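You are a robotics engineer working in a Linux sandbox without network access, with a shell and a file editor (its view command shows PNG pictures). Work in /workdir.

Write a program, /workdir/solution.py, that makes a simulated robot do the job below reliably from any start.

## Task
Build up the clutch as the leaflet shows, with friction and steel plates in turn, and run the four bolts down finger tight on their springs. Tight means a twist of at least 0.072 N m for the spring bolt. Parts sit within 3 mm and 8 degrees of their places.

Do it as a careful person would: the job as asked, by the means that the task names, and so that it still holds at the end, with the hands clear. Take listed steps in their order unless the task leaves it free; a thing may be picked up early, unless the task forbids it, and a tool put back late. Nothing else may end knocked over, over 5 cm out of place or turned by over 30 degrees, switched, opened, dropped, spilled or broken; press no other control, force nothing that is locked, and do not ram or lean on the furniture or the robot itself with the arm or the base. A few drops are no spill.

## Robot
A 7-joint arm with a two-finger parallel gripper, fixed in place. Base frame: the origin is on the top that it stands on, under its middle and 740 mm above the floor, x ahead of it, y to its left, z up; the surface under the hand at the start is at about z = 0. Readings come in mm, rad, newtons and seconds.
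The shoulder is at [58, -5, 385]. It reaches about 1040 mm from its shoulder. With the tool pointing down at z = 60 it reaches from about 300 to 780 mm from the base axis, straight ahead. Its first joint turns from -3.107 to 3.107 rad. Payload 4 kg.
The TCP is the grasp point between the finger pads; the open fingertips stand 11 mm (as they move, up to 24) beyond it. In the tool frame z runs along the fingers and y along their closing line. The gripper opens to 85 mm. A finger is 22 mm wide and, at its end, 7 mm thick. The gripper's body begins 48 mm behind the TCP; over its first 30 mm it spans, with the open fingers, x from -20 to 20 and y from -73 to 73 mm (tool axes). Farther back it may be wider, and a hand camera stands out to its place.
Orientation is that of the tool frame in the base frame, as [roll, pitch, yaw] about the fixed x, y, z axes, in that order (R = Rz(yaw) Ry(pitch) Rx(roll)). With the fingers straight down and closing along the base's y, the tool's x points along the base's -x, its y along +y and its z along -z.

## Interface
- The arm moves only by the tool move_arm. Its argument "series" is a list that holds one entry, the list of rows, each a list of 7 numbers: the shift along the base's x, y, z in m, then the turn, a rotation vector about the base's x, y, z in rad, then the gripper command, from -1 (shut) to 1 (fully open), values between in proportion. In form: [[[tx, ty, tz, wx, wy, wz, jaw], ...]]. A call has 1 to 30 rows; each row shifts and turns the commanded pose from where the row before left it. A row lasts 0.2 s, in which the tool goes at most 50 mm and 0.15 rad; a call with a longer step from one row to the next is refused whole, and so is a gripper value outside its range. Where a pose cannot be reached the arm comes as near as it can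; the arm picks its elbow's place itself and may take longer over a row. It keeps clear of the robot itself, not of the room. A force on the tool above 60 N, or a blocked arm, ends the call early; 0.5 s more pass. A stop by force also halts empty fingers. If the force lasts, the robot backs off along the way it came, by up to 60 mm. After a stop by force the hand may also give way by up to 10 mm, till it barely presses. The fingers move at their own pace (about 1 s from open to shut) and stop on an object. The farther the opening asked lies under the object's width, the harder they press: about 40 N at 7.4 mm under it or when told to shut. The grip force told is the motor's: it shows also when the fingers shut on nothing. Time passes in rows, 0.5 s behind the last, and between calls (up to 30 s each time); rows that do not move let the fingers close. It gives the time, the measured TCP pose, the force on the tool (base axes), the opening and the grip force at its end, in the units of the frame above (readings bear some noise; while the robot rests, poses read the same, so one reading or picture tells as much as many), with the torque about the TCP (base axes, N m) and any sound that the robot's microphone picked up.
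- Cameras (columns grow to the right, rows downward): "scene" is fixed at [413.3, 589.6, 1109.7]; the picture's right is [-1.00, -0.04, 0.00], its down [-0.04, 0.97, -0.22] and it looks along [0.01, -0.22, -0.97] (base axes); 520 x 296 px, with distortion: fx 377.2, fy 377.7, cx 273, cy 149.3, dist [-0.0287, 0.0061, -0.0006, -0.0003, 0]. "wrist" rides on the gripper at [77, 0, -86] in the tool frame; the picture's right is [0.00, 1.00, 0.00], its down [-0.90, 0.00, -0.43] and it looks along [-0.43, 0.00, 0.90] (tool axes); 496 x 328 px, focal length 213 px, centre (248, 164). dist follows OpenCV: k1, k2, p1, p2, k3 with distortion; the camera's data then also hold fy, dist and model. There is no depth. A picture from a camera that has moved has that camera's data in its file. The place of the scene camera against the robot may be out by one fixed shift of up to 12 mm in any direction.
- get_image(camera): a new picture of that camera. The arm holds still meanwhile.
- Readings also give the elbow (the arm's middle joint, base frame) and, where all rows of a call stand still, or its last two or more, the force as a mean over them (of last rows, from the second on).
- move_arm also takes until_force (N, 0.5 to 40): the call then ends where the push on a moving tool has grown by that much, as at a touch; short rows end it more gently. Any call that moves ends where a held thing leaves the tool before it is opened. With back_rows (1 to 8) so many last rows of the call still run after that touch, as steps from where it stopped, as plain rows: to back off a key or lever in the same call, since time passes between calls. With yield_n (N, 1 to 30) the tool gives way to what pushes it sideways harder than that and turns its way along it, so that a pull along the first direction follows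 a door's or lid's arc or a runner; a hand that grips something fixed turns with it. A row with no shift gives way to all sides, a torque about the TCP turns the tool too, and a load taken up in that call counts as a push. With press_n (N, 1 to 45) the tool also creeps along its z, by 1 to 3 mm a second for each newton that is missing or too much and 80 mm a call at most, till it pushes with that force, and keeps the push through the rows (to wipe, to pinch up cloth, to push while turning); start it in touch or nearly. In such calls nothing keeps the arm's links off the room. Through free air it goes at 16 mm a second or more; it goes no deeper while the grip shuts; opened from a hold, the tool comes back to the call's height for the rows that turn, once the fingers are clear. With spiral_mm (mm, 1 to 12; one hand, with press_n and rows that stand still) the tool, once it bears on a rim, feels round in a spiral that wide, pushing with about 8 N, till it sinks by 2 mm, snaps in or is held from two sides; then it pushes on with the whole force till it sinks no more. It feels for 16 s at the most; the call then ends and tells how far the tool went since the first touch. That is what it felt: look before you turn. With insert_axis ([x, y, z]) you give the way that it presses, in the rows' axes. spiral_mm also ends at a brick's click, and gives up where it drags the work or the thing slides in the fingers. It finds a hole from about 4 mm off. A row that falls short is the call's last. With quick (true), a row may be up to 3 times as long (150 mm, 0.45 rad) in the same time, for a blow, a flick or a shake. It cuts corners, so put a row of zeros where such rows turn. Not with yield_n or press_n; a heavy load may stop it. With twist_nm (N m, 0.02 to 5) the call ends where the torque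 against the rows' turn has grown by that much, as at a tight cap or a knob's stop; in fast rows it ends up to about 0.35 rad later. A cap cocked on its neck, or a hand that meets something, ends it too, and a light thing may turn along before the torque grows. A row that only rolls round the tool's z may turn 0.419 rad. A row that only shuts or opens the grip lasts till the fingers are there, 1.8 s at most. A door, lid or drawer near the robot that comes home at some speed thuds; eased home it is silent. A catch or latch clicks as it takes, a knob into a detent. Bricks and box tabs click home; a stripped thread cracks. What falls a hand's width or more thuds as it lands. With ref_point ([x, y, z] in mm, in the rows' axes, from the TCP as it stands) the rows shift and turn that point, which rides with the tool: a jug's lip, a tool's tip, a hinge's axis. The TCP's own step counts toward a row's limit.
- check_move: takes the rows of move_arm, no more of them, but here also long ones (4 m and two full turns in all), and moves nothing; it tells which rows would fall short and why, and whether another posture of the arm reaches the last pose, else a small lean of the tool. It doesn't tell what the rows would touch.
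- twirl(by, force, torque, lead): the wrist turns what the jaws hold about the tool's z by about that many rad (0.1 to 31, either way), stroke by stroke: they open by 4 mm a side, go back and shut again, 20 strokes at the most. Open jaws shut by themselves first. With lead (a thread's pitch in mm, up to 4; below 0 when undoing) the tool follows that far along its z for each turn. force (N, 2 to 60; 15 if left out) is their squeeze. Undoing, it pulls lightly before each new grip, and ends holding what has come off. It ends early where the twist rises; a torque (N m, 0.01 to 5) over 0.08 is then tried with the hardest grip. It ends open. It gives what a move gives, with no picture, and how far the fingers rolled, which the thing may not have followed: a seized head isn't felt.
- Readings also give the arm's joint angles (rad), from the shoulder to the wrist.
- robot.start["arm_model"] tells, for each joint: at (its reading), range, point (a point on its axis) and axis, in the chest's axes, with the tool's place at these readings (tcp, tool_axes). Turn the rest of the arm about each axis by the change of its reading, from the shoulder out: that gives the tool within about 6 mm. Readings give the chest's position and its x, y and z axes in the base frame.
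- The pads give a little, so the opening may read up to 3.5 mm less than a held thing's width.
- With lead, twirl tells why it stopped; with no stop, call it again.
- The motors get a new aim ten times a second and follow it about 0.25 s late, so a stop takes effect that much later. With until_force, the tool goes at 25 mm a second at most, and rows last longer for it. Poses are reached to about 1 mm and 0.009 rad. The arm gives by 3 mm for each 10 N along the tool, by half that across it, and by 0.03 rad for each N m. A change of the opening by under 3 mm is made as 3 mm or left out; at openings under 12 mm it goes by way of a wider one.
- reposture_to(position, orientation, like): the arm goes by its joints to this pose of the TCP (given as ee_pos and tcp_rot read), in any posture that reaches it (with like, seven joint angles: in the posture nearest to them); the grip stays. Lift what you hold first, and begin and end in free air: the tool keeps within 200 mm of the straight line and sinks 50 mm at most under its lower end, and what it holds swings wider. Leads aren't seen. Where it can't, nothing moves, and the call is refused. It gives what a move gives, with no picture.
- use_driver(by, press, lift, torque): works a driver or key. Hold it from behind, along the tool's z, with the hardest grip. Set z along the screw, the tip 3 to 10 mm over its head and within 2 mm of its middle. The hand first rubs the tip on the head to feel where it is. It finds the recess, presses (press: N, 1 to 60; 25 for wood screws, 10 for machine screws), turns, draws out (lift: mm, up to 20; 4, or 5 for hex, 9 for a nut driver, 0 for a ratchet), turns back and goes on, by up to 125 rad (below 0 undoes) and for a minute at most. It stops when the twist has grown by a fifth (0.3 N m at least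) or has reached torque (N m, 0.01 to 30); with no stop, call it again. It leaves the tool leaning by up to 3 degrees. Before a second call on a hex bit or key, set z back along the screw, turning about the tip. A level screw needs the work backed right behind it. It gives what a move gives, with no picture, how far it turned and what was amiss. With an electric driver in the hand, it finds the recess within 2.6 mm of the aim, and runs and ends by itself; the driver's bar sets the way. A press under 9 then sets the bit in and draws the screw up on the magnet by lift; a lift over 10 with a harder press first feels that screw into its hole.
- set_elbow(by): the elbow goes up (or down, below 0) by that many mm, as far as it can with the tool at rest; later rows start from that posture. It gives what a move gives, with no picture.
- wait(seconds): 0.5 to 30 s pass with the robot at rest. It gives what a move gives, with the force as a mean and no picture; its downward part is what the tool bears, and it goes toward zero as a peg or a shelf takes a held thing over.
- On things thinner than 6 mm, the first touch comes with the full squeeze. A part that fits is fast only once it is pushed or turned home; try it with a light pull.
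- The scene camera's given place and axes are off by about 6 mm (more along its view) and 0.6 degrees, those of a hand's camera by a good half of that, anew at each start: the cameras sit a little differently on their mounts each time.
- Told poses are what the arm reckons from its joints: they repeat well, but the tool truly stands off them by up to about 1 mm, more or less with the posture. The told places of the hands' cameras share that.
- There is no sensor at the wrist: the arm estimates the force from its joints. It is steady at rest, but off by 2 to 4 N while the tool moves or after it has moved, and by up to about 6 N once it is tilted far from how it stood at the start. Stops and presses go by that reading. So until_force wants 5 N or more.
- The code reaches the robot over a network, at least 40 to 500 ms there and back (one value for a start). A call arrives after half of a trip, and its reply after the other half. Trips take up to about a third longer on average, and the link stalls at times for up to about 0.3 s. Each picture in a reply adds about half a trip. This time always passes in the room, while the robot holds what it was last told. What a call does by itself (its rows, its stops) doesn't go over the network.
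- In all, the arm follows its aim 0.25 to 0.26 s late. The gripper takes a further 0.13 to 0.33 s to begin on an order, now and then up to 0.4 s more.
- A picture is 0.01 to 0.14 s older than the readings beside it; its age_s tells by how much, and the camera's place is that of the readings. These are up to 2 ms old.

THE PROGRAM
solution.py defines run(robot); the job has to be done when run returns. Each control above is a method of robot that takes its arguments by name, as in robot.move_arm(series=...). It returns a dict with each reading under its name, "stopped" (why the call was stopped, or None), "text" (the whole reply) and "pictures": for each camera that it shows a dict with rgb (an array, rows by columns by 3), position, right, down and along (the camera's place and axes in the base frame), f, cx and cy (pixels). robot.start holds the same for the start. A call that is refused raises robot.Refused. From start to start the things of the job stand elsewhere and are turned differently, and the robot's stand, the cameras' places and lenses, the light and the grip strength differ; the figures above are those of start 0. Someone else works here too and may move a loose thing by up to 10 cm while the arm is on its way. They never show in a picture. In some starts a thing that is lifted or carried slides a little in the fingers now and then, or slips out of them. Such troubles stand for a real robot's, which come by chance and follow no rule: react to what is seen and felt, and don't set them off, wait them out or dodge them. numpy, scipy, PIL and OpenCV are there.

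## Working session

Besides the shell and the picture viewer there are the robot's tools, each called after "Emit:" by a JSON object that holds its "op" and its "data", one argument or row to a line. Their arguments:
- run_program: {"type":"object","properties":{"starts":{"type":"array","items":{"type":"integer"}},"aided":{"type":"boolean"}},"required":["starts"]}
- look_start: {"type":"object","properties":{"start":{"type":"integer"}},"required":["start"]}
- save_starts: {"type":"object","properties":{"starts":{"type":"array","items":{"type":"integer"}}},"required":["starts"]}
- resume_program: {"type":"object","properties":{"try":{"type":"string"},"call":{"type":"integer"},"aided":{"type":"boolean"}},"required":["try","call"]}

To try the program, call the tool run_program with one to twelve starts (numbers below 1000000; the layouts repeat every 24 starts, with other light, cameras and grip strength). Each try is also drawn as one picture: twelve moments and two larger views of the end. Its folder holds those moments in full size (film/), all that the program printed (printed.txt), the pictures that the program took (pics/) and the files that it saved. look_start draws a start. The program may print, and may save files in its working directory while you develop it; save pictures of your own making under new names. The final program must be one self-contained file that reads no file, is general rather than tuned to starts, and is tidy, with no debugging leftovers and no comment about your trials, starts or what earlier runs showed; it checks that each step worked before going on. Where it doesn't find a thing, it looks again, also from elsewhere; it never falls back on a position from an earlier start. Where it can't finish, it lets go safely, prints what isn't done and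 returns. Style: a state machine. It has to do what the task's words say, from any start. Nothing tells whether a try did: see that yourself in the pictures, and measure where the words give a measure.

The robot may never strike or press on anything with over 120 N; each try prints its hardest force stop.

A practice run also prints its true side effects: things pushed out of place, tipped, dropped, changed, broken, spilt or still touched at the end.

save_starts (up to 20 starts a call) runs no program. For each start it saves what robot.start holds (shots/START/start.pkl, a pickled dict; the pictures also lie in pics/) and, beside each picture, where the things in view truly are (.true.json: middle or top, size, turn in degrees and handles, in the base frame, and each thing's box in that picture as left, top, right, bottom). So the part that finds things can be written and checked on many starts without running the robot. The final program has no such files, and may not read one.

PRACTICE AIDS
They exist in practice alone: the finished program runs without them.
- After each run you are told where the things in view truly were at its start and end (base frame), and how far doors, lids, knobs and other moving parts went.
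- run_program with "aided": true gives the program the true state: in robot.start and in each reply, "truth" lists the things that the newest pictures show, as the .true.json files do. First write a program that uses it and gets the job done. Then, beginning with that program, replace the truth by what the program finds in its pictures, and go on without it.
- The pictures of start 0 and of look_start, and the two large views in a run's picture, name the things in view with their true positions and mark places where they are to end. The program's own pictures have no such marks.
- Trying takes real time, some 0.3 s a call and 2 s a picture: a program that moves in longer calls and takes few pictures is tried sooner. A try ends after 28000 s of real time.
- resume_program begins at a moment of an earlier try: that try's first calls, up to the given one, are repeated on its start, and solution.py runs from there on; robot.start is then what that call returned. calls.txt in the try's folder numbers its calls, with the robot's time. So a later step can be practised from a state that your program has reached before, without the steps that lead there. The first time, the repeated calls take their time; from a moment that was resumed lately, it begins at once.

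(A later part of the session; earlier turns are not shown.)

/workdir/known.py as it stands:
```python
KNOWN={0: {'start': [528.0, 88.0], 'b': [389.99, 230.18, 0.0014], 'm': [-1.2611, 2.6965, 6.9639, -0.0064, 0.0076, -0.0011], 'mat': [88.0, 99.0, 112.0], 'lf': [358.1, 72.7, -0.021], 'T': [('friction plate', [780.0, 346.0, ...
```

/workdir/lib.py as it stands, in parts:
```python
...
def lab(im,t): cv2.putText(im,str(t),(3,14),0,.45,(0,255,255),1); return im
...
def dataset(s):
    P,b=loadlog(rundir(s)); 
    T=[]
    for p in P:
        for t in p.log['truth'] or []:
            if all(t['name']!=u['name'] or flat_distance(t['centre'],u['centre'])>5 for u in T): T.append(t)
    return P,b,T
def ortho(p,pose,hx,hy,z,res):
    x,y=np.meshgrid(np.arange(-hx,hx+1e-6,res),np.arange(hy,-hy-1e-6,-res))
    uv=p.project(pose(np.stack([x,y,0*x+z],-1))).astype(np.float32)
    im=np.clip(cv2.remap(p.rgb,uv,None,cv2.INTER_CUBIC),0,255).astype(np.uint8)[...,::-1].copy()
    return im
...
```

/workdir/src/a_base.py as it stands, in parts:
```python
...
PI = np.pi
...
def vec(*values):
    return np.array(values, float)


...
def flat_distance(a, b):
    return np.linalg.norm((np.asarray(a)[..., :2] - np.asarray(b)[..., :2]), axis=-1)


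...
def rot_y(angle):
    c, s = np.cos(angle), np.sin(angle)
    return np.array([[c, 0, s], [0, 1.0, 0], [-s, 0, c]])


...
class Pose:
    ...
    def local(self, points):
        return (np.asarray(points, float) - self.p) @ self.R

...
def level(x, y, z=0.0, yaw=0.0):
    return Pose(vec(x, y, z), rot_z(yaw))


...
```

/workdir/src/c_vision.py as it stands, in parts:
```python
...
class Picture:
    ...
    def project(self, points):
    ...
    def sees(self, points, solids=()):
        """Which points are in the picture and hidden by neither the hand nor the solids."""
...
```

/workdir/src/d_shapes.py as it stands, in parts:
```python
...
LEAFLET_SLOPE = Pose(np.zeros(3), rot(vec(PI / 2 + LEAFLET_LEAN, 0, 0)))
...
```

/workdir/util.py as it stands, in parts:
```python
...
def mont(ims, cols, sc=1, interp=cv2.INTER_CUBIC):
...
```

```bash
cd /workdir && cat src/d_shapes.py src/f_eyes.py dev1.py devbase.py lib.py build.py; head -c 1500 known.py
```

```text
# ---------------------------------------------------------------------------------------------
# The fixed things: basket, leaflet, spring block and plate rests
# ---------------------------------------------------------------------------------------------

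BASE_HALF, BASE_TOP = (78.0, 72.0), 7.0
FLANGE_TOP, HUB_TOP, RIM_TOP, POST_TOP = 41.8, 57.7, 67.0, 85.9
POSTS = [vec(x * 19.85, y * 19.85, POST_TOP) for x, y in ((1, 1), (-1, -1), (-1, 1), (1, -1))]
POST_HOLES = arc(3.06, POST_TOP, 16, centre=POSTS[0][:2]).repeated(4)
BASE_OUTLINE = rectangle(*BASE_HALF, BASE_TOP, 24, wall=BASE_TOP)
RIM_OUTLINE = (arc(58.9, RIM_TOP, 5, 0.2, PI / 4 - 0.2)
               + arc(61.5, RIM_TOP, 5, 0.2, PI / 4 - 0.2)).repeated(8)
BASKET_OUTLINE = (POST_HOLES + BASE_OUTLINE + RIM_OUTLINE + arc(37.9, HUB_TOP, 40)
                  + arc(6.7, 52.3, 16))
LEVEL = (1e-3, 1e-5, 1e-5)                   # spread of height and tilt for things that lie level


def basket_hiders(pose):
    return [Tube(pose, 74, 9, 20), Tube(pose, 61, 0, RIM_TOP - 1, 59),
            Tube(pose, 41, 0, HUB_TOP - 1, 38.5)] + [
        Tube(pose @ level(*post[:2]), 5.5, 0, POST_TOP - 1) for post in POSTS]


def basket_template(x, y):
    inside = (np.abs(x) < BASE_HALF[0]) & (np.abs(y) < BASE_HALF[1])
    around = (np.abs(x) < BASE_HALF[0] + 15) & (np.abs(y) < BASE_HALF[1] + 15)
    r = np.hypot(x, y)
    return [(inside & (r > 77), 1.0), (around & ~inside, -1.5), (r < 50, -1.0)]


def redness(picture):
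    return ramp(picture.red, 0.7, 0.95)


def spot_baskets(picture):
    """Rough poses of what may be the basket on its red base, the likeliest first."""
    grid = Grid((100, 0), 800, 4.0, BASE_TOP)
    red, _ = grid.mosaic([picture], redness)
    found = grid.matches(red, basket_template, 130, np.radians(np.arange(0, 180, 6)), 6, 120)
    ranked = []
    for score, pose in found:
        around = pose(125 * heading(np.linspace(0, 2 * PI, 60)))
        on_mat = (picture.at(picture.warm, around) < -0.05).mean()
        if score > 0.08 and 250 < flat_distance(pose.p, SHOULDER) < 700:
            ranked.append((score * (0.2 + on_mat), level(*pose.p[:2], 0, pose.yaw)))
    return [pose for _, pose in sorted(ranked, key=lambda item: -item[0])]


def locate_basket(picture, near):
    """The basket's pose in a picture from above, or None."""
    grid = Grid(near, 220, 2.0, BASE_TOP)
    red, _ = grid.mosaic([picture], redness)
    score, rough = grid.matches(red, basket_template, 130, np.radians(np.arange(0, 180, 3)), 1, 1)[0]
    fits = [fit_outline([picture], BASE_OUTLINE, level(*rough.p[:2], 0, rough.yaw + turn),
                        (10, 10, 8, *LEVEL[1:], 0.1), (4, 3, 2, 1.5), basket_hiders)
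            for turn in (0, PI / 2)]
    pose, share = max(fits, key=lambda fit: fit[1])
    if score < 0.15 or share < 0.45:
        return None
    pose, share = fit_outline([picture], BASKET_OUTLINE, pose, (5, 5, 8, 0.02, 0.02, 0.03),
                              (2, 1.5), basket_hiders)
    return level(*pose.p[:2], 0, pose.yaw) if share > 0.52 else None


def calibrate(pictures, basket, mount):
    """The basket's pose, the share of its edges that fit, and the error of the camera's mount."""
    marks = BASKET_OUTLINE.points[::8]
    sightings = []
    for picture in pictures:
        picture.camera = picture.told @ mount
        pose = slide_outline([picture], BASKET_OUTLINE, basket, 24, 1.5, basket_hiders)
        pose, share = fit_outline([picture], BASKET_OUTLINE, pose, (9, 9, 9, 0.02, 0.02, 0.03),
                                  (3, 2, 2, 1.5), basket_hiders)
        if share > 0.5:
            sightings.append((picture, picture.camera.local(pose(marks))))
    if len(sightings) < 3:
        return basket, 0.0, mount

    def unpack(x):
        return level(x[0], x[1], 0, x[2]), Pose(x[3:6], rot(x[6:]))

    def misses(x):
        pose, error = unpack(x)
        return np.concatenate([x[3:6] / 5, x[6:] / 0.01] + [
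            ((picture.told @ error).local(pose(marks)) - seen).ravel() * 0.2
            for picture, seen in sightings])

    first = np.r_[basket.p[:2], basket.yaw, mount.p, rotvec_of(mount.R)]
    basket, mount = unpack(optimize.least_squares(misses, first, loss="soft_l1", x_scale="jac").x)
    for picture in pictures:
        picture.camera = picture.told @ mount
    return fit_outline(pictures, BASKET_OUTLINE, basket, (9, 9, *LEVEL, 0.05), (2, 1.5, 1.5),
                       basket_hiders, mount)


def mat_colour(picture, basket):
    """The colour of the bench mat: the middle of the bluer half of what lies round the basket."""
    points = Grid(basket.p, 260, 6.0, 0).points.reshape(-1, 3)
    colours = picture.at(picture.smooth, points[picture.sees(points)])
    blue = np.log((colours[:, 2] + 6) / (colours[:, 0] + 6))
    return np.median(colours[blue > np.median(blue)], axis=0)


LEAFLET_HALF, LEAFLET_LONG, LEAFLET_LEAN = 210.0, 305.0, np.radians(30)
LEAFLET_SLOPE = Pose(np.zeros(3), rot(vec(PI / 2 + LEAFLET_LEAN, 0, 0)))


def leaflet_solid(pose, margin=0.0):
    """The leaflet whose foot is along the pose's x and which leans back toward its -y."""
    return Box(pose @ LEAFLET_SLOPE @ level(0, LEAFLET_LONG / 2, 60 - margin),
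               (LEAFLET_HALF + margin, LEAFLET_LONG / 2 + margin / 4, 60))


def face_leaflet(pictures, basket):
    """The basket's pose turned so that the leaflet is on its -y side, or None if unclear."""
    x, y = np.meshgrid(np.linspace(-130, 130, 30), np.linspace(15, 130, 15))
    sheet = (level(0, -158) @ LEAFLET_SLOPE)(np.stack([x, y, 0 * x], -1).reshape(-1, 3))
    scores = []
    for quarter in range(4):
        points = basket.turned(quarter * PI / 2)(sheet)
        shares = []
        for picture in pictures:
            seen = points[picture.sees(points)]
            paper = ((picture.at(picture.bright, seen) > 0.35) & (picture.at(picture.warm, seen) > 0.25)
                     & (picture.at(picture.warm, seen) < 0.85))
            shares.append(paper.sum() / max(len(seen), 150))
        scores.append(np.mean(shares))
    best = int(np.argmax(scores))
    return basket.turned(best * PI / 2) if scores[best] > 0.15 else None


def locate_leaflet(pictures, basket):
    """The pose of the middle of the leaflet's foot, or None."""
    sheet = rectangle(LEAFLET_HALF, LEAFLET_LONG / 2, 0, 30).moved(
        LEAFLET_SLOPE @ level(0, LEAFLET_LONG / 2))
    poses = [basket @ level(x, y, 2) for x in np.arange(-150, 151, 3) for y in range(-180, -139, 3)]
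    poses.sort(key=lambda pose: flat_distance(pose.p, basket((0, -158, 0))))
    pose, share = fit_outline(pictures, sheet, poses[scan_outline(pictures, sheet, poses).argmax()],
                              (9, 9, 3, 0.03, 0.01, 0.08), (5, 4, 3, 2, 1.5))
    return pose if share > 0.55 else None


# ---------------------------------------------------------------------------------------------
# Looking
# ---------------------------------------------------------------------------------------------

class Eyes:
    """Aims the hand camera and takes pictures."""

    def __init__(self, arm):
        self.arm = arm
        self.mount = NO_SHIFT                # where the hand camera is, from where it is told to be
        self.mat = None

    def scene(self):
        return Picture(self.arm.robot.get_image(camera="scene")["pictures"]["scene"])

    def snap(self):
        data = self.arm.robot.get_image(camera="wrist")["pictures"]["wrist"]
        picture = Picture(data, self.mount, self.arm.pose, self.arm.opening, self.mat)
        return picture

    @staticmethod
    def aim(target, distance, yaw, slant, row=-0.12):
        """The tool's pose for a view toward yaw, slant off the vertical, target above the middle."""
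        R = rot_z(yaw) @ rot_y(0.447 - slant + row) @ tool_down(0)
        sight = heading(yaw) * np.sin(slant) - UP * np.cos(slant)
        return Pose(target - distance * sight - R @ CAMERA_ON_TOOL.p, R)

    def look(self, target, distance, slant=0.2, yaw=None, hiders=()):
        """Takes a picture of a place, from as near to the wished view as the arm can get."""
        arm, solids, views = self.arm, self.arm.solids(), []
        yaws = np.arange(16) * PI / 8 + (yaw or 0.0)
        for way, lean, span in itertools.product(yaws, (-0.3, -0.1, 0.1, 0.3, 0.5, 0.7, 0.9),
                                                 (1.0, 1.25)):
            pose = self.aim(target, span * distance, way, lean)
            cost = 1.5 * abs(abs(lean) - slant) + 0.3 * (lean < 0) + 3 * (span - 1)
            cost += 0 if yaw is None else abs(wrap(way - yaw))
            cost += 0.1 * np.linalg.norm(rotvec_of(pose.R @ arm.pose.R.T))
            views.append((cost, pose))
        balls = np.vstack([hand_balls(arm.opening), np.c_[finger_points(arm.opening)[::9],
                                                         np.zeros(56)]])
        ranked = []
        for cost, pose in sorted(views, key=lambda view: view[0]):
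            if len(ranked) >= 3 and cost > min(item[0] for item in ranked):
                break
            if clearance(solids, pose(balls[:, :3]), balls[:, 3]) < 14:
                continue
            way = np.linspace(target, pose(CAMERA_ON_TOOL.p), 30)[3:]
            best = arm.choose(pose, solids, arm.joints)
            if best and clearance(list(hiders) + STAND, way, table=False) > 8:
                ranked.append((cost + 0.5 * best[0], pose))
        for _, pose in sorted(ranked, key=lambda item: item[0])[:3]:
            try:
                arm.travel(pose)
            except NoWay:
                continue
            return self.snap()
        raise NoWay("no view of a place")


import pickle
LOG=[]
_snap=Eyes.snap
def snap(self):
    r=self.arm.robot.get_image(camera="wrist"); data=r["pictures"]["wrist"]
    LOG.append(dict(data={k:v for k,v in data.items() if k!='rgb'},tool=(self.arm.pose.p,self.arm.pose.R),opening=self.arm.opening,mount=(self.mount.p,self.mount.R),mat=self.mat,truth=r.get('truth'),q=self.arm.joints,time=self.arm.reading['time'],tag=TAG[0]))
    return Picture(data, self.mount, self.arm.pose, self.arm.opening, self.mat)
Eyes.snap=snap
TAG=['']
def run(robot):
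    try: body(robot)
    except Exception:
        import traceback; print(traceback.format_exc())
    pickle.dump(LOG,open('log.pkl','wb'))
    print('\n'*40+' '*3000)
def body(robot):
    arm=Arm(robot); eyes=Eyes(arm)
    solids=STAND+[Box(level(0,0,0),(2000,2000,0))]
    high=Tube(level(60,0),2000,0,min(265,arm.pose.p[2]-40),200)
    arm.solids=lambda:STAND+[high]
    scene=Picture(robot.start['pictures']['scene'])
    cands=spot_baskets(scene); cands.sort(key=lambda c:c.p[0]<150)
    basket=None
    for c in cands:
        TAG[0]='top'
        try: pic=eyes.look(c.p,440,0.1)
        except NoWay as e: print(e); continue
        basket=locate_basket(pic,c.p); print('cand',c.p,basket and (basket.p.round(1),np.degrees(basket.yaw)),arm.reading['time'])
        if basket: break
    eyes.mat=mat_colour(pic,basket); pic.set_mat(eyes.mat); scene.set_mat(mat_colour(scene,basket))
    basket=face_leaflet([pic,scene],basket)
    leaf=[leaflet_solid(basket@level(-30,-158),60)]
    def mk(): return STAND+[leaf[0],Box(basket@level(0,0,0),(1200,1200,55)),Tube(basket,75,0,90),Box(basket@level(-900,-100,0),(430,150,190)),Box(basket@level(-900,-400,0),(430,200,280))]
    arm.solids=mk
    pics=[pic]; TAG[0]='cal'
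    out=bearing_of(basket.p-SHOULDER)
    for dist,sl,dy in ((300,.45,PI/2),(300,.45,-PI/2),(300,.45,0)):
        try: pics.append(eyes.look(basket.p+50*UP,dist,sl,out+dy,[mk()[4]]))
        except Trouble as e: print(e)
    b,share,m=calibrate(pics,basket,NO_SHIFT)
    0 and print('cal1',b.p.round(2),np.degrees(b.yaw).round(2),share,m.p.round(2),rotvec_of(m.R).round(4),arm.reading['time']); eyes.mount=m; basket=b
    lf=locate_leaflet(pics,basket)
    if lf: leaf[0]=leaflet_solid(lf)
    for dist,sl,dy in ((190,.5,PI/2),(190,.5,-PI/2),(190,.5,0),(190,.1,0)):
        try: pics.append(eyes.look(basket.p+70*UP,dist,sl,out+dy,[mk()[4]]))
        except Trouble as e: print(e)
    b,share,m=calibrate(pics,basket,m)
    print('cal2',b.p.round(2),np.degrees(b.yaw).round(2),share,m.p.round(2),rotvec_of(m.R).round(4),arm.reading['time']); eyes.mount=m; basket=b
    LOG[-1]['basket']=(b.p,b.R,m.p,m.R)
    TAG[0]='survey'
    for a in (0,45,90,135,180):
        try: eyes.look(basket(300*heading(np.radians(a))),400,.2,hiders=[mk()[4]])
        except Trouble as e: print(a,e)
    print('surveyed',arm.reading['time'])
    things=[]
    for l in LOG:
        for t in l['truth'] or []:
            if all(t['name']!=u['name'] or flat_distance(t['centre'],u['centre'])>5 for u in things): things.append(t)
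    cnt={}
    for t in sorted(things,key=lambda t:bearing_of(basket.local(t['centre'])@rot_z(PI/2))):
        n=t['name']; cnt[n]=cnt.get(n,0)+1
        if n not in ('spring bolt','steel plate','friction plate','lifter pin','clutch spring','release bearing','clutch pressure plate') or cnt[n]>{'spring bolt':4,'steel plate':3}.get(n,1): continue
        TAG[0]=(n,t['centre'])
        try: eyes.look(vec(*t['centre']),230 if 'plate' in n else 190,.3,hiders=[mk()[4],Tube(basket,62,0,67)])
        except Trouble as e: print(n,t['centre'],e)
    print('done',arm.reading['time'],lf and (basket.inverse@lf).p.round())
import pickle
LOG=[]; TAG=['']
def snap(self):
    r=self.arm.robot.get_image(camera="wrist"); data=r["pictures"]["wrist"]
    LOG.append(dict(data={k:v for k,v in data.items() if k!='rgb'},tool=(self.arm.pose.p,self.arm.pose.R),opening=self.arm.opening,mount=(self.mount.p,self.mount.R),mat=self.mat,truth=r.get('truth'),q=self.arm.joints,time=self.arm.reading['time'],tag=TAG[0]))
    return Picture(data, self.mount, self.arm.pose, self.arm.opening, self.mat)
Eyes.snap=snap
np.set_printoptions(suppress=True,linewidth=200)
def run(robot):
    try: body(robot)
    except Exception:
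        import traceback; print(traceback.format_exc())
    pickle.dump(LOG,open('log.pkl','wb'))
    print('\n'*40+' '*3000)
def setup(robot,s=None):
    arm=Arm(robot); eyes=Eyes(arm)
    if s is None: s=min(KNOWN,key=lambda s:flat_distance(KNOWN[s]['start'],arm.pose.p))
    k=KNOWN[s]; b=level(*k['b'][:2],0,k['b'][2]); eyes.mount=Pose(vec(*k['m'][:3]),rot(k['m'][3:])); eyes.mat=vec(*k['mat'])
    sol=STAND+[leaflet_solid(level(*k['lf'][:2],2,k['lf'][2])),Tube(b,75,0,68),Tube(b,34,0,87),Box(b@level(-900,-67,0),(430,25,100)),Box(b@level(-840,-260,0),(220,110,270)),Box(b@level(0,160,0),(115,45,47))]
    arm.solids=lambda:sol
    return s,k,arm,eyes,b
def pr(arm,tag=''):
    r=arm.reading; print(tag,r['time'],r['ee_pos'],r['tcp_rot'],'w',r['grip_width'],r['grasp_force'],'F',r['contact_force'],'M',r['moment'],(r['stopped'] or '')[:90],{k:v for k,v in r.items() if k not in ('stopped','text','time','ee_pos','tcp_rot','contact_force','moment','grip_width','grasp_force','joint angles','elbow',"joints allow a turn about the tool's z of",'chest position','chest axes','truth','pictures') and not k.startswith('stopped') and not k.startswith('hardest')} or '')
def tr(name,near=None,d=70):
    out=[t for t in LOG[-1]['truth'] or [] if name in t['name'] and (near is None or flat_distance(t['centre'],near)<d)]
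    for t in out: print('   T',t['name'],t['centre'],t['yaw'],t['tilt'])
    return out
import glob,pickle,json,time
for _f in sorted(glob.glob('/workdir/src/*.py')): exec(compile(open(_f).read(),_f,'exec'))
from util import mont
def start(s): return pickle.load(open(f'/workdir/shots/{s}/start.pkl','rb'))
def show(pic,pts=None,sc=2,box=None,mask=False,col=(0,255,0)):
    im=pic.rgb.copy()
    if mask: im[...,0]+=60*(1-pic.free)
    im=cv2.resize(np.clip(im,0,255).astype(np.uint8)[...,::-1],None,fx=sc,fy=sc,interpolation=cv2.INTER_CUBIC)
    if pts is not None:
        uv=(pic.project(pts)+.5)*sc-.5
        for u,v in uv:
            if 0<=u<im.shape[1]-1 and 0<=v<im.shape[0]-1: im[int(round(v)),int(round(u))]=col; im[int(round(v)),int(round(u))+(sc>1)-(u>im.shape[1]-3)]=col
        if box:
            m=np.median(uv,0).astype(int); im=cv2.getRectSubPix(im,(2*box,2*box),(float(m[0]),float(m[1])))
    return im
def lab(im,t): cv2.putText(im,str(t),(3,14),0,.45,(0,255,255),1); return im
def loadlog(d,mount=None):
    L=pickle.load(open(d+'/log.pkl','rb')); fs=sorted(glob.glob(d+'/pics/*_wrist.png'))[-len(L):]
    cal=[l['basket'] for l in L if 'basket' in l]
    out=[]
    for l,f in zip(L,fs):
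        data=dict(l['data'],rgb=cv2.imread(f)[...,::-1].copy())
        m=mount or (Pose(*cal[-1][2:]) if cal else Pose(*l['mount']))
        p=Picture(data,m,Pose(*l['tool']),l['opening'],L[-1]['mat']); p.log=l; p.file=f; out.append(p)
    return out,(Pose(*cal[-1][:2]) if cal else None)
np.set_printoptions(suppress=True,linewidth=200)
def loadcal(run):
    P,b=loadlog(run); C=[p for p in P if p.log['tag'] in ('top','cal')][-8:]
    b,sh,m=calibrate(C,b,NO_SHIFT)
    for p in P: p.camera=p.told@m
    return P,b,m
import os
def rundir(s): return sorted(d for d in glob.glob(f'/workdir/runs/*_start{s}') if os.path.basename(d)[:3] in ('009','010','011'))[-1]
def dataset(s):
    P,b=loadlog(rundir(s)); 
    T=[]
    for p in P:
        for t in p.log['truth'] or []:
            if all(t['name']!=u['name'] or flat_distance(t['centre'],u['centre'])>5 for u in T): T.append(t)
    return P,b,T
def ortho(p,pose,hx,hy,z,res):
    x,y=np.meshgrid(np.arange(-hx,hx+1e-6,res),np.arange(hy,-hy-1e-6,-res))
    uv=p.project(pose(np.stack([x,y,0*x+z],-1))).astype(np.float32)
    im=np.clip(cv2.remap(p.rgb,uv,None,cv2.INTER_CUBIC),0,255).astype(np.uint8)[...,::-1].copy()
    return im
def ticks(im,hx,hy,res,step):
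    for v in np.arange(-(hx//step)*step,hx,step): cv2.line(im,(int((v+hx)/res),0),(int((v+hx)/res),8),(0,255,0)); cv2.putText(im,'%d'%v,(int((v+hx)/res)-8,20),0,.35,(0,255,0))
    for v in np.arange(-(hy//step)*step,hy,step): cv2.line(im,(0,int((hy-v)/res)),(8,int((hy-v)/res)),(0,255,0)); cv2.putText(im,'%d'%v,(10,int((hy-v)/res)+4),0,.35,(0,255,0))
    return im
def measure(pics,make,par,free,reaches=(3,2,1.5,1,1),shift=.7):
    par=dict(par); off=np.zeros((len(pics),3))
    for reach in reaches:
        o=make(par); obs=[]
        for p,d in zip(pics,off):
            X=o.points+d; seen=p.sees(X); n,of,v=p.find_edges(X,o.tangents,reach); obs.append((seen&v,p.project(X)+n*of[:,None],n))
        def res(x):
            o=make(dict(par,**dict(zip(free,x)))); D=x[len(free):].reshape(-1,3)
            return np.concatenate([((p.project(o.points+d)-uv)*n).sum(1)[ok] for p,d,(ok,uv,n) in zip(pics,D,obs)]+[D.ravel()*shift*4])
        r=optimize.least_squares(res,np.r_[[par[k] for k in free],off.ravel()],loss='cauchy',f_scale=.4,max_nfev=12); par.update(zip(free,r.x)); off=r.x[len(free):].reshape(-1,3)
    print({k:round(float(par[k]),2) for k in free},'med',np.median(abs(r.fun)).round(2))
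    return par,off
import sys,glob
src=''.join(open(f).read() for f in sorted(glob.glob('/workdir/src/*.py')))
for extra in sys.argv[1:]: src+='\n'+open(extra).read()
open('/workdir/solution.py','w').write(src.rstrip()+'\n'); compile(src,'s','exec')
KNOWN={0: {'start': [528.0, 88.0], 'b': [389.99, 230.18, 0.0014], 'm': [-1.2611, 2.6965, 6.9639, -0.0064, 0.0076, -0.0011], 'mat': [88.0, 99.0, 112.0], 'lf': [358.1, 72.7, -0.021], 'T': [('friction plate', [780.0, 346.0, 14.0], -158.0, 0), ('steel plate', [193.0, 429.0, 13.0], -176.0, 0), ('friction plate', [624.0, 348.0, 14.0], -158.0, 0), ('steel plate', [46.0, 447.0, 18.0], -155.0, 9), ('friction plate', [778.0, 190.0, 14.0], -158.0, 0), ('steel plate', [173.0, 274.0, 13.0], -132.0, 0), ('friction plate', [622.0, 192.0, 14.0], -158.0, 0), ('clutch pressure plate', [18.0, 405.0, 21.0], 125.0, 9), ('release bearing', [292.0, 399.0, 24.0], -175.0, 0), ('lifter pin', [512.0, 299.0, 12.0], -117.0, 0), ('clutch spring', [475.0, 414.0, 34.0], -175.0, 0), ('clutch spring', [429.0, 410.0, 34.0], -175.0, 0), ('clutch spring', [383.0, 406.0, 34.0], -175.0, 0), ('clutch spring', [338.0, 402.0, 34.0], -175.0, 0), ('spring bolt', [581.0, 543.0, 10.0], -14.0, 112), ('spring bolt', [402.0, 103.0, 10.0], -148.0, 112)]}, 1: {'start': [386.0, 374.0], 'b': [319.68, 440.62, 1.5727], 'm': [-2.5777, 2.7025, -3.4136, 0.0075, 0.0063, 0.0036], 'mat': [77.0, 84.0, 89.0], 'lf': [480.9, 432.8, 1.569], 'T': [('friction plate', [178.0, 837.0, 14.0], -86.0, 0), ('steel plate', [192.0, 232.0, 13.0], -77.0, 0), ('friction plate', [128.0, 689.0, 14.0], -86.0, 0), ('steel plate', [199.0, 84.0, 13.0], -55.0, 0), ('friction plate', [326.0, 788.0, 14.0], -86.0, 0), ('steel plate', [348.0, 239.0, 13.0], -33.0, 0
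```

```bash
cd /workdir && cat t7.py; echo ------; cat t8.py; echo -----; cat e3.py | head -60; cat util.py | head -60; ls runs | wc -l; ls v | head -50
```

```text
from lib import *
def brass(p):
    share=np.maximum(ramp(p.yellow-1.3*p.red,.06,.26),ramp(p.yellow,.6,.75)*ramp(p.red,.5,.42))*ramp(p.yellow,.15,.35)
    shine=ramp(p.bright,.5,.8)*ramp(p.yellow,.2,.3)*(cv2.dilate(share,np.ones((3,3)))>.5)
    return np.maximum(share,shine)
def copper(p): return ramp(p.warm,.3,.75)*ramp(p.red,.9,.7)
def blue(p): return ramp(p.warm,-.08,-.3)
P,_=loadlog('runs/013_start14'); Q=[p for p in P if 'bolt' in p.log['tag'][0]]; t=Q[0].log['tag']; print(t)
def bolt(q): return [drum(q[0],-q[1],0),drum(q[2],0,q[3],24),drum(q[4],0,q[5],6)]
dims=np.array([3,14,9.5,2,6.9,9.])
pat=[Patch(p,vec(*t[1]),20,brass) for p in Q]
c=[Pose(vec(*t[1]),rot_z(y)@rot_y(np.radians(112))@rot_z(r)) for y in np.arange(0,6.28,.3) for r in (0,.52)]
pose=max(c,key=lambda q:np.mean([p.overlap(bolt(dims),q) for p in pat]))
pose,o=fit_silhouette(pat,bolt(dims),pose,(9,9,9,1,1,1),20); print(pose.p,np.degrees(pose.tilt),o)
def res(x):
    D=x[12:].reshape(-1,3)
    return np.concatenate([p.misses(bolt(dims+x[:6]),Pose(pose.p+x[6:9]+d,rot(x[9:12]*.1)@pose.R)) for p,d in zip(pat,D)]+[D.ravel()])
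x=np.zeros(12+3*len(pat))
for it in range(10):
    J=np.stack([(res(x+.3*e)-res(x-.3*e))/.6 for e in np.eye(len(x))],1); x-=np.linalg.solve(J.T@J+.1*np.eye(len(x)),J.T@res(x))
dims+=x[:6]; pose=Pose(pose.p+x[6:9],rot(x[9:12]*.1)@pose.R); print(dims.round(2),pose.p,np.degrees(pose.tilt),pose.R.round(2),pose((0,0,-2.5)))
ims=[]
for p,d in zip(pat,x[12:].reshape(-1,3)):
    ims.append(cv2.resize((np.dstack([0*p.share,p.draw(bolt(dims),pose.shifted(d)),p.share])*255).astype(np.uint8),(250,250),interpolation=0))
# pin and spring from the data set
for name,col,mk,dims in (('lifter pin',copper,lambda q:[drum(q[0],0,q[1]),drum(q[2],q[1],q[3],24)],np.array([4.5,10,7.5,23.])),('clutch spring',blue,lambda q:[drum(q[0],0,q[1],24)],np.array([8.5,27.]))):
  for s in (14,9,2):
    P,b,T=dataset(s); t=[t for t in T if t['name']==name][0]; c=vec(*t['centre']); z=0 if 'pin' in name else 20
    if s==14: P+=loadlog('runs/013_start14')[0]
    Q=sorted([p for p in P if p.sees(c+[[0,0,0],[20,0,0],[-20,0,0],[0,20,0],[0,-20,0]],[Tube(b,62,0,80)]).all()],key=lambda p:np.linalg.norm(p.camera.p-c))[:5]
    pat=[Patch(p,c,18,col) for p in Q]; pose=level(*c[:2],z); n=len(dims)
    def res(x):
        D=x[n+2:].reshape(-1,3)
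        return np.concatenate([p.misses(mk(dims+x[:n]),pose.shifted(np.r_[x[n:n+2],0]+d)) for p,d in zip(pat,D)]+[D.ravel()])
    x=np.zeros(n+2+3*len(pat))
    for it in range(10):
        J=np.stack([(res(x+.3*e)-res(x-.3*e))/.6 for e in np.eye(len(x))],1); x-=np.linalg.solve(J.T@J+.1*np.eye(len(x)),J.T@res(x))
    print(name,s,(dims+x[:n]).round(2),x[n:n+2].round(2))
    for p,d in list(zip(pat,x[n+2:].reshape(-1,3)))[:2]:
        ims.append(cv2.resize((np.dstack([0*p.share,p.draw(mk(dims+x[:n]),pose.shifted(np.r_[x[n:n+2],0]+d)),p.share])*255).astype(np.uint8),(250,250),interpolation=0))
cv2.imwrite('v/a.png',mont(ims,6))
------
from lib import *
K={}
for s in range(24):
    if s in (0,3): P,b,m=loadcal(rundir(s))
    else: P,b=loadlog(rundir(s)); m=P[0].told.inverse@P[0].camera
    _,_,T=dataset(s)
    lf=locate_leaflet(P[:13],b)
    K[s]=dict(start=np.round(start(s)['ee_pos'][:2]).tolist(),b=[*b.p[:2].round(2).tolist(),round(b.yaw,4)],m=np.r_[m.p,rotvec_of(m.R)].round(4).tolist(),mat=P[-1].log['mat'],lf=lf and [*lf.p[:2].round(1).tolist(),round(lf.yaw,3)],T=[(t['name'],t['centre'],t['yaw'],t['tilt']) for t in T])
    K[s]['mat']=np.round(K[s]['mat']).tolist()
    print(s,K[s]['mat'],lf and ((b.inverse@lf).p.round().tolist(),round(np.degrees(wrap(lf.yaw-b.yaw)),1)),end='; ')
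open('known.py','w').write('KNOWN='+repr(K)+'\n')
-----
def run(robot):
    x=X(robot); c=robot.start['pictures']['scene']; al=np.array(c['along']); P=c['position']+al*480
    az=np.arctan2(al[1],al[0]); el=np.arcsin(-al[2]); print(P,az,el)
    T=RV(-np.array(c['right'])*el*0.0)
    dn=np.array(c['down']); rt=np.array(c['right'])
    x.go([500,-100,330],down(-1.5))
    p=P+dn*130
    for xa in (al,rt):
        R=np.stack([-xa,np.cross(dn,-xa),dn],1)
        x.go(p,R,tag='pose')
        for w in (85,40,14):
            x.grip(w); x.snap(cam='scene')
    x.save(); print('\n'*40+' '*3000)
import cv2, numpy as np, pickle, json
def mont(ims, cols, sc=1, interp=cv2.INTER_CUBIC):
    ims=[cv2.resize(i,None,fx=sc,fy=sc,interpolation=interp) if sc!=1 else i for i in ims]
    h=max(i.shape[0] for i in ims); w=max(i.shape[1] for i in ims)
    rows=(len(ims)+cols-1)//cols
    o=np.zeros((rows*h,cols*w,3),np.uint8)
    for k,i in enumerate(ims):
        if i.ndim==2: i=cv2.cvtColor(i,cv2.COLOR_GRAY2BGR)
        o[k//cols*h:k//cols*h+i.shape[0],k%cols*w:k%cols*w+i.shape[1]]=i
    return o
def ray(cam,u,v):
    x=(u-cam['cx'])/cam['f']; y=(v-cam['cy'])/cam.get('fy',cam['f'])
    if 'dist' in cam:
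        p=cv2.undistortPoints(np.array([[[x,y]]],float),np.eye(3),np.array(cam['dist'],float))[0,0]; x,y=p
    return np.array(cam['along'])+x*np.array(cam['right'])+y*np.array(cam['down'])
def onplane(cam,u,v,z):
    r=ray(cam,u,v); p=np.array(cam['position']); return p+r*(z-p[2])/r[2]
def proj(cam,P):
    P=np.asarray(P,float); d=P-np.array(cam['position'])
    z=d@np.array(cam['along']); x=d@np.array(cam['right'])/z; y=d@np.array(cam['down'])/z
    if 'dist' in cam:
        k1,k2,p1,p2,k3=cam['dist']; r2=x*x+y*y; g=1+r2*(k1+r2*(k2+r2*k3))
        x,y=x*g+2*p1*x*y+p2*(r2+2*x*x), y*g+p1*(r2+2*y*y)+2*p2*x*y
    return np.stack([cam['cx']+cam['f']*x,cam['cy']+cam.get('fy',cam['f'])*y],-1)
def ortho(cam,c,z,half,res,img=None):
    n=int(2*half/res); g=(np.arange(n)-(n-1)/2)*res
    X,Y=np.meshgrid(c[0]+g,c[1]-g)
    uv=proj(cam,np.stack([X,Y,np.full_like(X,z)],-1)).astype(np.float32)
    return cv2.remap(cam['rgb'] if img is None else img,uv[...,0],uv[...,1],cv2.INTER_CUBIC)
38
a.png
b.png
b0.png
b3.png
c.png
```

View /workdir/start0/pics/000_scene.png

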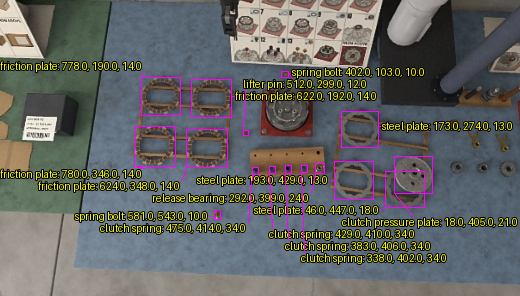

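```bash
cd /workdir && python -c "
exec(open('known.py').read())
import numpy as np
for s,k in KNOWN.items():
    b=k['b']; c,sn=np.cos(b[2]),np.sin(b[2])
    def loc(p): d=np.array(p[:2])-b[:2]; return (int(c*d[0]+sn*d[1]),int(-sn*d[0]+c*d[1]))
    print(s,'basket',np.round(b[:2]),round(np.degrees(b[2])),'r',int(np.hypot(b[0]-60,b[1])),'robot at',loc([60,0]),[ (t[0][-4:],loc(t[1]),int(np.hypot(t[1][0]-60,t[1][1])),int(t[1][2]),t[3]) for t in k['T'] if t[0] in('spring bolt','lifter pin','clutch pressure plate')])
"
```

```text
0 basket [390. 230.] 0 r 402 robot at (-330, -229) [('late', (-371, 175), 407, 21, 9), (' pin', (122, 68), 541, 12, 0), ('bolt', (191, 312), 752, 10, 112), ('bolt', (11, -127), 357, 10, 112)]
1 basket [320. 441.] 90 r 511 robot at (-440, 260) [('late', (-401, 33), 230, 22, 1), (' pin', (80, -104), 635, 12, 0), ('bolt', (-90, -87), 492, 10, 112), ('bolt', (112, 10), 606, 10, 113), ('bolt', (-38, 266), 402, 10, 107), ('bolt', (-92, 62), 399, 12, 180)]
2 basket [ 341. -320.] 0 r 425 robot at (-280, 319) [('late', (-296, -160), 480, 9, 0), (' pin', (18, 271), 302, 12, 0), ('bolt', (109, -36), 528, 10, 107), ('bolt', (-86, 248), 206, 10, 107), ('bolt', (210, 227), 499, 10, 107), ('bolt', (61, 270), 345, 10, 107)]
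3 basket [538.  14.] 45 r 478 robot at (-346, 329) [('late', (-204, 15), 344, 23, 0), (' pin', (23, 296), 371, 12, 0), ('bolt', (-28, -125), 555, 10, 112), ('bolt', (91, 68), 510, 10, 112)]
4 basket [371. 391.] 90 r 499 robot at (-389, 312) [('late', (-290, 60), 270, 23, 0), (' pin', (-69, 22), 431, 20, 1), ('bolt', (-21, -126), 572, 10, 112), ('bolt', (113, -33), 611, 10, 107)]
5 basket [370. 440.] 90 r 537 robot at (-438, 311) [('late', (-315, -15), 349, 22, 1), (' pin', (-73, -114), 560, 12, 0), ('bolt', (129, 283), 568, 10, 112), ('bolt', (19, 303), 458, 10, 112)]
6 basket [369. 441.] 90 r 537 robot at (-440, 308) [('late', (-362, -86), 402, 9, 0), (' pin', (-25, 211), 426, 12, 0), ('bolt', (132, 259), 575, 10, 112), ('bolt', (-95, 73), 417, 10, 107), ('bolt', (-58, 276), 383, 10, 112), ('bolt', (-64, 319), 376, 10, 107)]
7 basket [410. 371.] -180 r 509 robot at (351, 369) [('late', (-245, 114), 649, 23, 0), (' pin', (92, 84), 385, 12, 0), ('bolt', (107, 231), 279, 10, 112), ('bolt', (-109, 30), 571, 10, 112)]
8 basket [552. -30.] 135 r 492 robot at (368, 327) [('late', (-367, 213), 744, 23, 0), (' pin', (16, 288), 354, 12, 0), ('bolt', (70, -46), 477, 18, 107), ('bolt', (18, -118), 566, 10, 112), ('bolt', (112, 254), 265, 10, 112), ('bolt', (68, -115), 534, 10, 107)]
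9 basket [480.  42.] 135 r 422 robot at (267, 326) [('late', (-229, 135), 532, 23, 0), (' pin', (66, 237), 220, 12, 0), ('bolt', (-103, 254), 378, 10, 107), ('bolt', (88, 306), 180, 10, 112)]
10 basket [370. 291.] 90 r 425 robot at (-292, 309) [('late', (-364, 63), 256, 20, 12), (' pin', (23, -108), 523, 12, 180), ('bolt', (-43, 258), 254, 10, 112), ('bolt', (8, 254), 305, 10, 107)]
11 basket [ 229. -390.] -90 r 425 robot at (-390, -168) [('late', (-443, 164), 337, 17, 8), (' pin', (39, 294), 632, 12, 0), ('bolt', (-1, 299), 609, 10, 112), ('bolt', (-130, -83), 273, 10, 112)]
12 basket [466.  15.] 45 r 406 robot at (-297, 276) [('late', (-320, -160), 438, 9, 0), (' pin', (-22, 294), 275, 12, 0), ('bolt', (-86, 22), 330, 12, 180), ('bolt', (122, 30), 486, 10, 113), ('bolt', (-49, -92), 445, 10, 112), ('bolt', (99, -56), 518, 10, 107)]
13 basket [320. 440.] 90 r 510 robot at (-439, 260) [('late', (-186, -25), 381, 23, 0), ('bolt', (113, -26), 622, 10, 112), ('bolt', (17, 229), 457, 10, 112), ('bolt', (-55, -117), 538, 10, 107), (' pin', (76, 246), 516, 12, 0), ('bolt', (-141, 260), 298, 10, 112)]
14 basket [551. -29.] 135 r 491 robot at (368, 325) [('late', (-338, 13), 772, 19, 10), (' pin', (68, 227), 315, 12, 0), ('bolt', (80, 294), 289, 10, 107), ('bolt', (107, 216), 283, 10, 112), ('bolt', (-121, 47), 563, 10, 107), ('bolt', (9, 223), 373, 10, 107)]
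15 basket [369. 290.] 90 r 423 robot at (-289, 309) [('late', (-278, 24), 285, 19, 11), (' pin', (-15, -131), 519, 12, 0), ('bolt', (-5, 273), 286, 10, 112), ('bolt', (166, 307), 456, 10, 112), ('bolt', (88, 25), 472, 12, 180), ('bolt', (85, -85), 544, 10, 113)]
16 basket [ 389. -370.] 0 r 495 robot at (-329, 369) [('late', (-301, -73), 443, 15, 7), (' pin', (114, 16), 567, 12, 0), ('bolt', (33, 99), 453, 7, 61), ('bolt', (88, 33), 536, 12, 180), ('bolt', (24, -117), 602, 10, 107), ('bolt', (28, 277), 369, 10, 112)]
17 basket [371. 341.] 90 r 461 robot at (-339, 312) [('late', (-387, 68), 248, 20, 9), (' pin', (14, 263), 357, 12, 0), ('bolt', (-83, -114), 498, 10, 107), ('bolt', (-92, 64), 350, 10, 112), ('bolt', (-91, -71), 457, 12, 180), ('bolt', (-97, 276), 244, 10, 107)]
18 basket [608.  85.] 45 r 554 robot at (-447, 327) [('late', (-410, -142), 471, 16, 7), (' pin', (91, -94), 683, 12, 0), ('bolt', (145, 270), 595, 10, 112), ('bolt', (-74, 278), 375, 10, 107), ('bolt', (-126, 69), 411, 10, 107), ('bolt', (-11, 284), 437, 10, 112)]
19 basket [573.  49.] 45 r 515 robot at (-398, 326) [('late', (-211, 132), 269, 23, 0), (' pin', (-15, 85), 451, 12, 0), ('bolt', (122, 267), 523, 10, 107), ('bolt', (-70, -115), 550, 10, 112), ('bolt', (-95, 236), 315, 10, 107), ('bolt', (103, 24), 585, 7, 60)]
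20 basket [290. 230.] 0 r 325 robot at (-230, -229) [('late', (-341, 45), 296, 21, 0), (' pin', (-4, -111), 255, 12, 0), ('bolt', (51, 223), 533, 10, 112), ('bolt', (-94, 61), 321, 10, 112)]
21 basket [538.  14.] 45 r 477 robot at (-347, 328) [('late', (-106, 4), 403, 19, 2), (' pin', (-2, 245), 354, 12, 0), ('bolt', (51, 258), 404, 10, 112), ('bolt', (62, 86), 476, 10, 112), ('bolt', (-84, 279), 266, 10, 107), ('bolt', (100, 249), 454, 10, 112)]
22 basket [481.  42.] 135 r 423 robot at (267, 328) [('late', (-368, -101), 767, 17, 8), (' pin', (-80, -97), 549, 12, 0), ('bolt', (48, 91), 322, 10, 112), ('bolt', (17, -127), 519, 10, 112), ('bolt', (-87, 97), 423, 7, 61), ('bolt', (91, 1), 370, 7, 61)]
23 basket [371. 340.] 90 r 460 robot at (-338, 312) [('late', (-168, -39), 390, 23, 0), (' pin', (-64, -105), 499, 12, 0), ('bolt', (100, -84), 591, 10, 112), ('bolt', (56, 61), 467, 18, 112), ('bolt', (1, 208), 354, 10, 107)]
```

```bash
cd /workdir && cat > t9.py <<'E'
from lib import *
exec(open('known.py').read())
best=[]
for s in (14,9,2,8,22):
    P,b,T=dataset(s); k=KNOWN[s]; lf=level(*k['lf'][:2],2,k['lf'][2])@LEAFLET_SLOPE@level(0,152)
    g=lf(np.array([(x,y,0) for x in np.linspace(-200,200,9) for y in np.linspace(-140,140,7)]))
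    for p in P: best.append((p.sees(g).mean()/np.linalg.norm(p.camera.p-lf.p),p,lf))
best.sort(key=lambda t:-t[0])
ims=[ortho(p,lf@Pose(np.zeros(3),rot_y(PI)),215,155,0,.5) for _,p,lf in best[:2]]
cv2.imwrite('v/a.png',mont(ims,2))
E
python t9.py; ls pics | head
```

```text
(no output)
```

View /workdir/v/a.png

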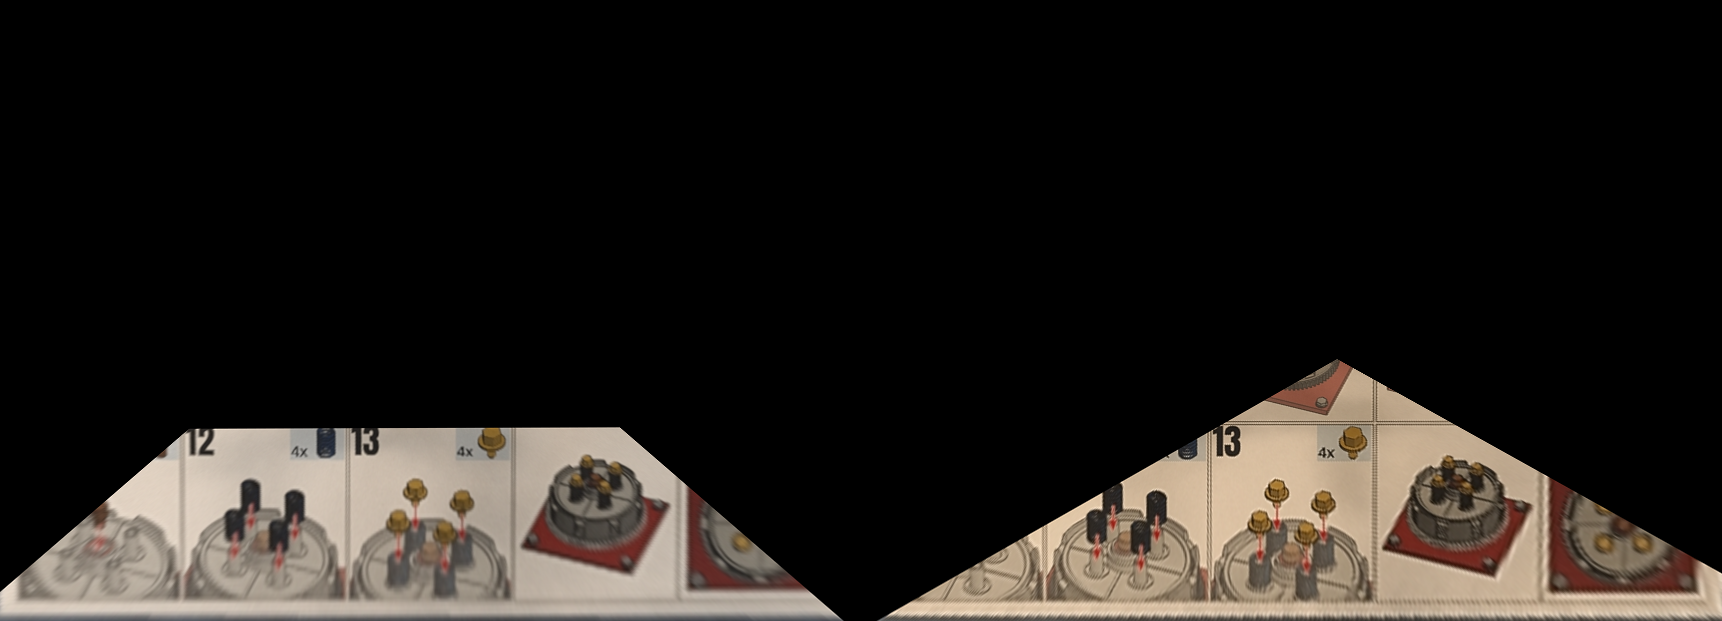

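```bash
cd /workdir && cat > t9.py <<'E'
from lib import *
ims=[]
def add(s,name,near=None,box=110,sc=2):
    P,b,T=dataset(s)
    for p in P:
        t=p.log['tag']
        if isinstance(t,tuple) and name in t[0] and (near is None or flat_distance(b.local(t[1]),near)<8):
            uv=p.project(vec(*t[1])); im=cv2.getRectSubPix(p.rgb[...,::-1].astype(np.uint8).copy(),(300//sc,300//sc),tuple(map(float,uv)))
            ims.append(lab(cv2.resize(im,None,fx=sc,fy=sc,interpolation=cv2.INTER_CUBIC),f'{s} {name}')); return
    print('none',s,name)
add(14,'friction'); add(14,'steel'); add(0,'pressure'); add(21,'pressure'); add(14,'bearing',sc=4)
add(4,'pin',sc=3); add(19,'pin',sc=3); add(10,'pin',sc=4); add(16,'bolt',(33,99),sc=3); add(22,'bolt',(48,91),sc=3)
add(22,'bolt',(91,1),sc=3); add(8,'bolt',(70,-46),sc=3); add(23,'bolt',(56,61),sc=3); add(12,'bolt',(-86,22),sc=3); add(21,'bolt',(62,86),sc=3)
cv2.imwrite('v/a.png',mont(ims,5))
E
python t9.py
```

```text
(no output)
```

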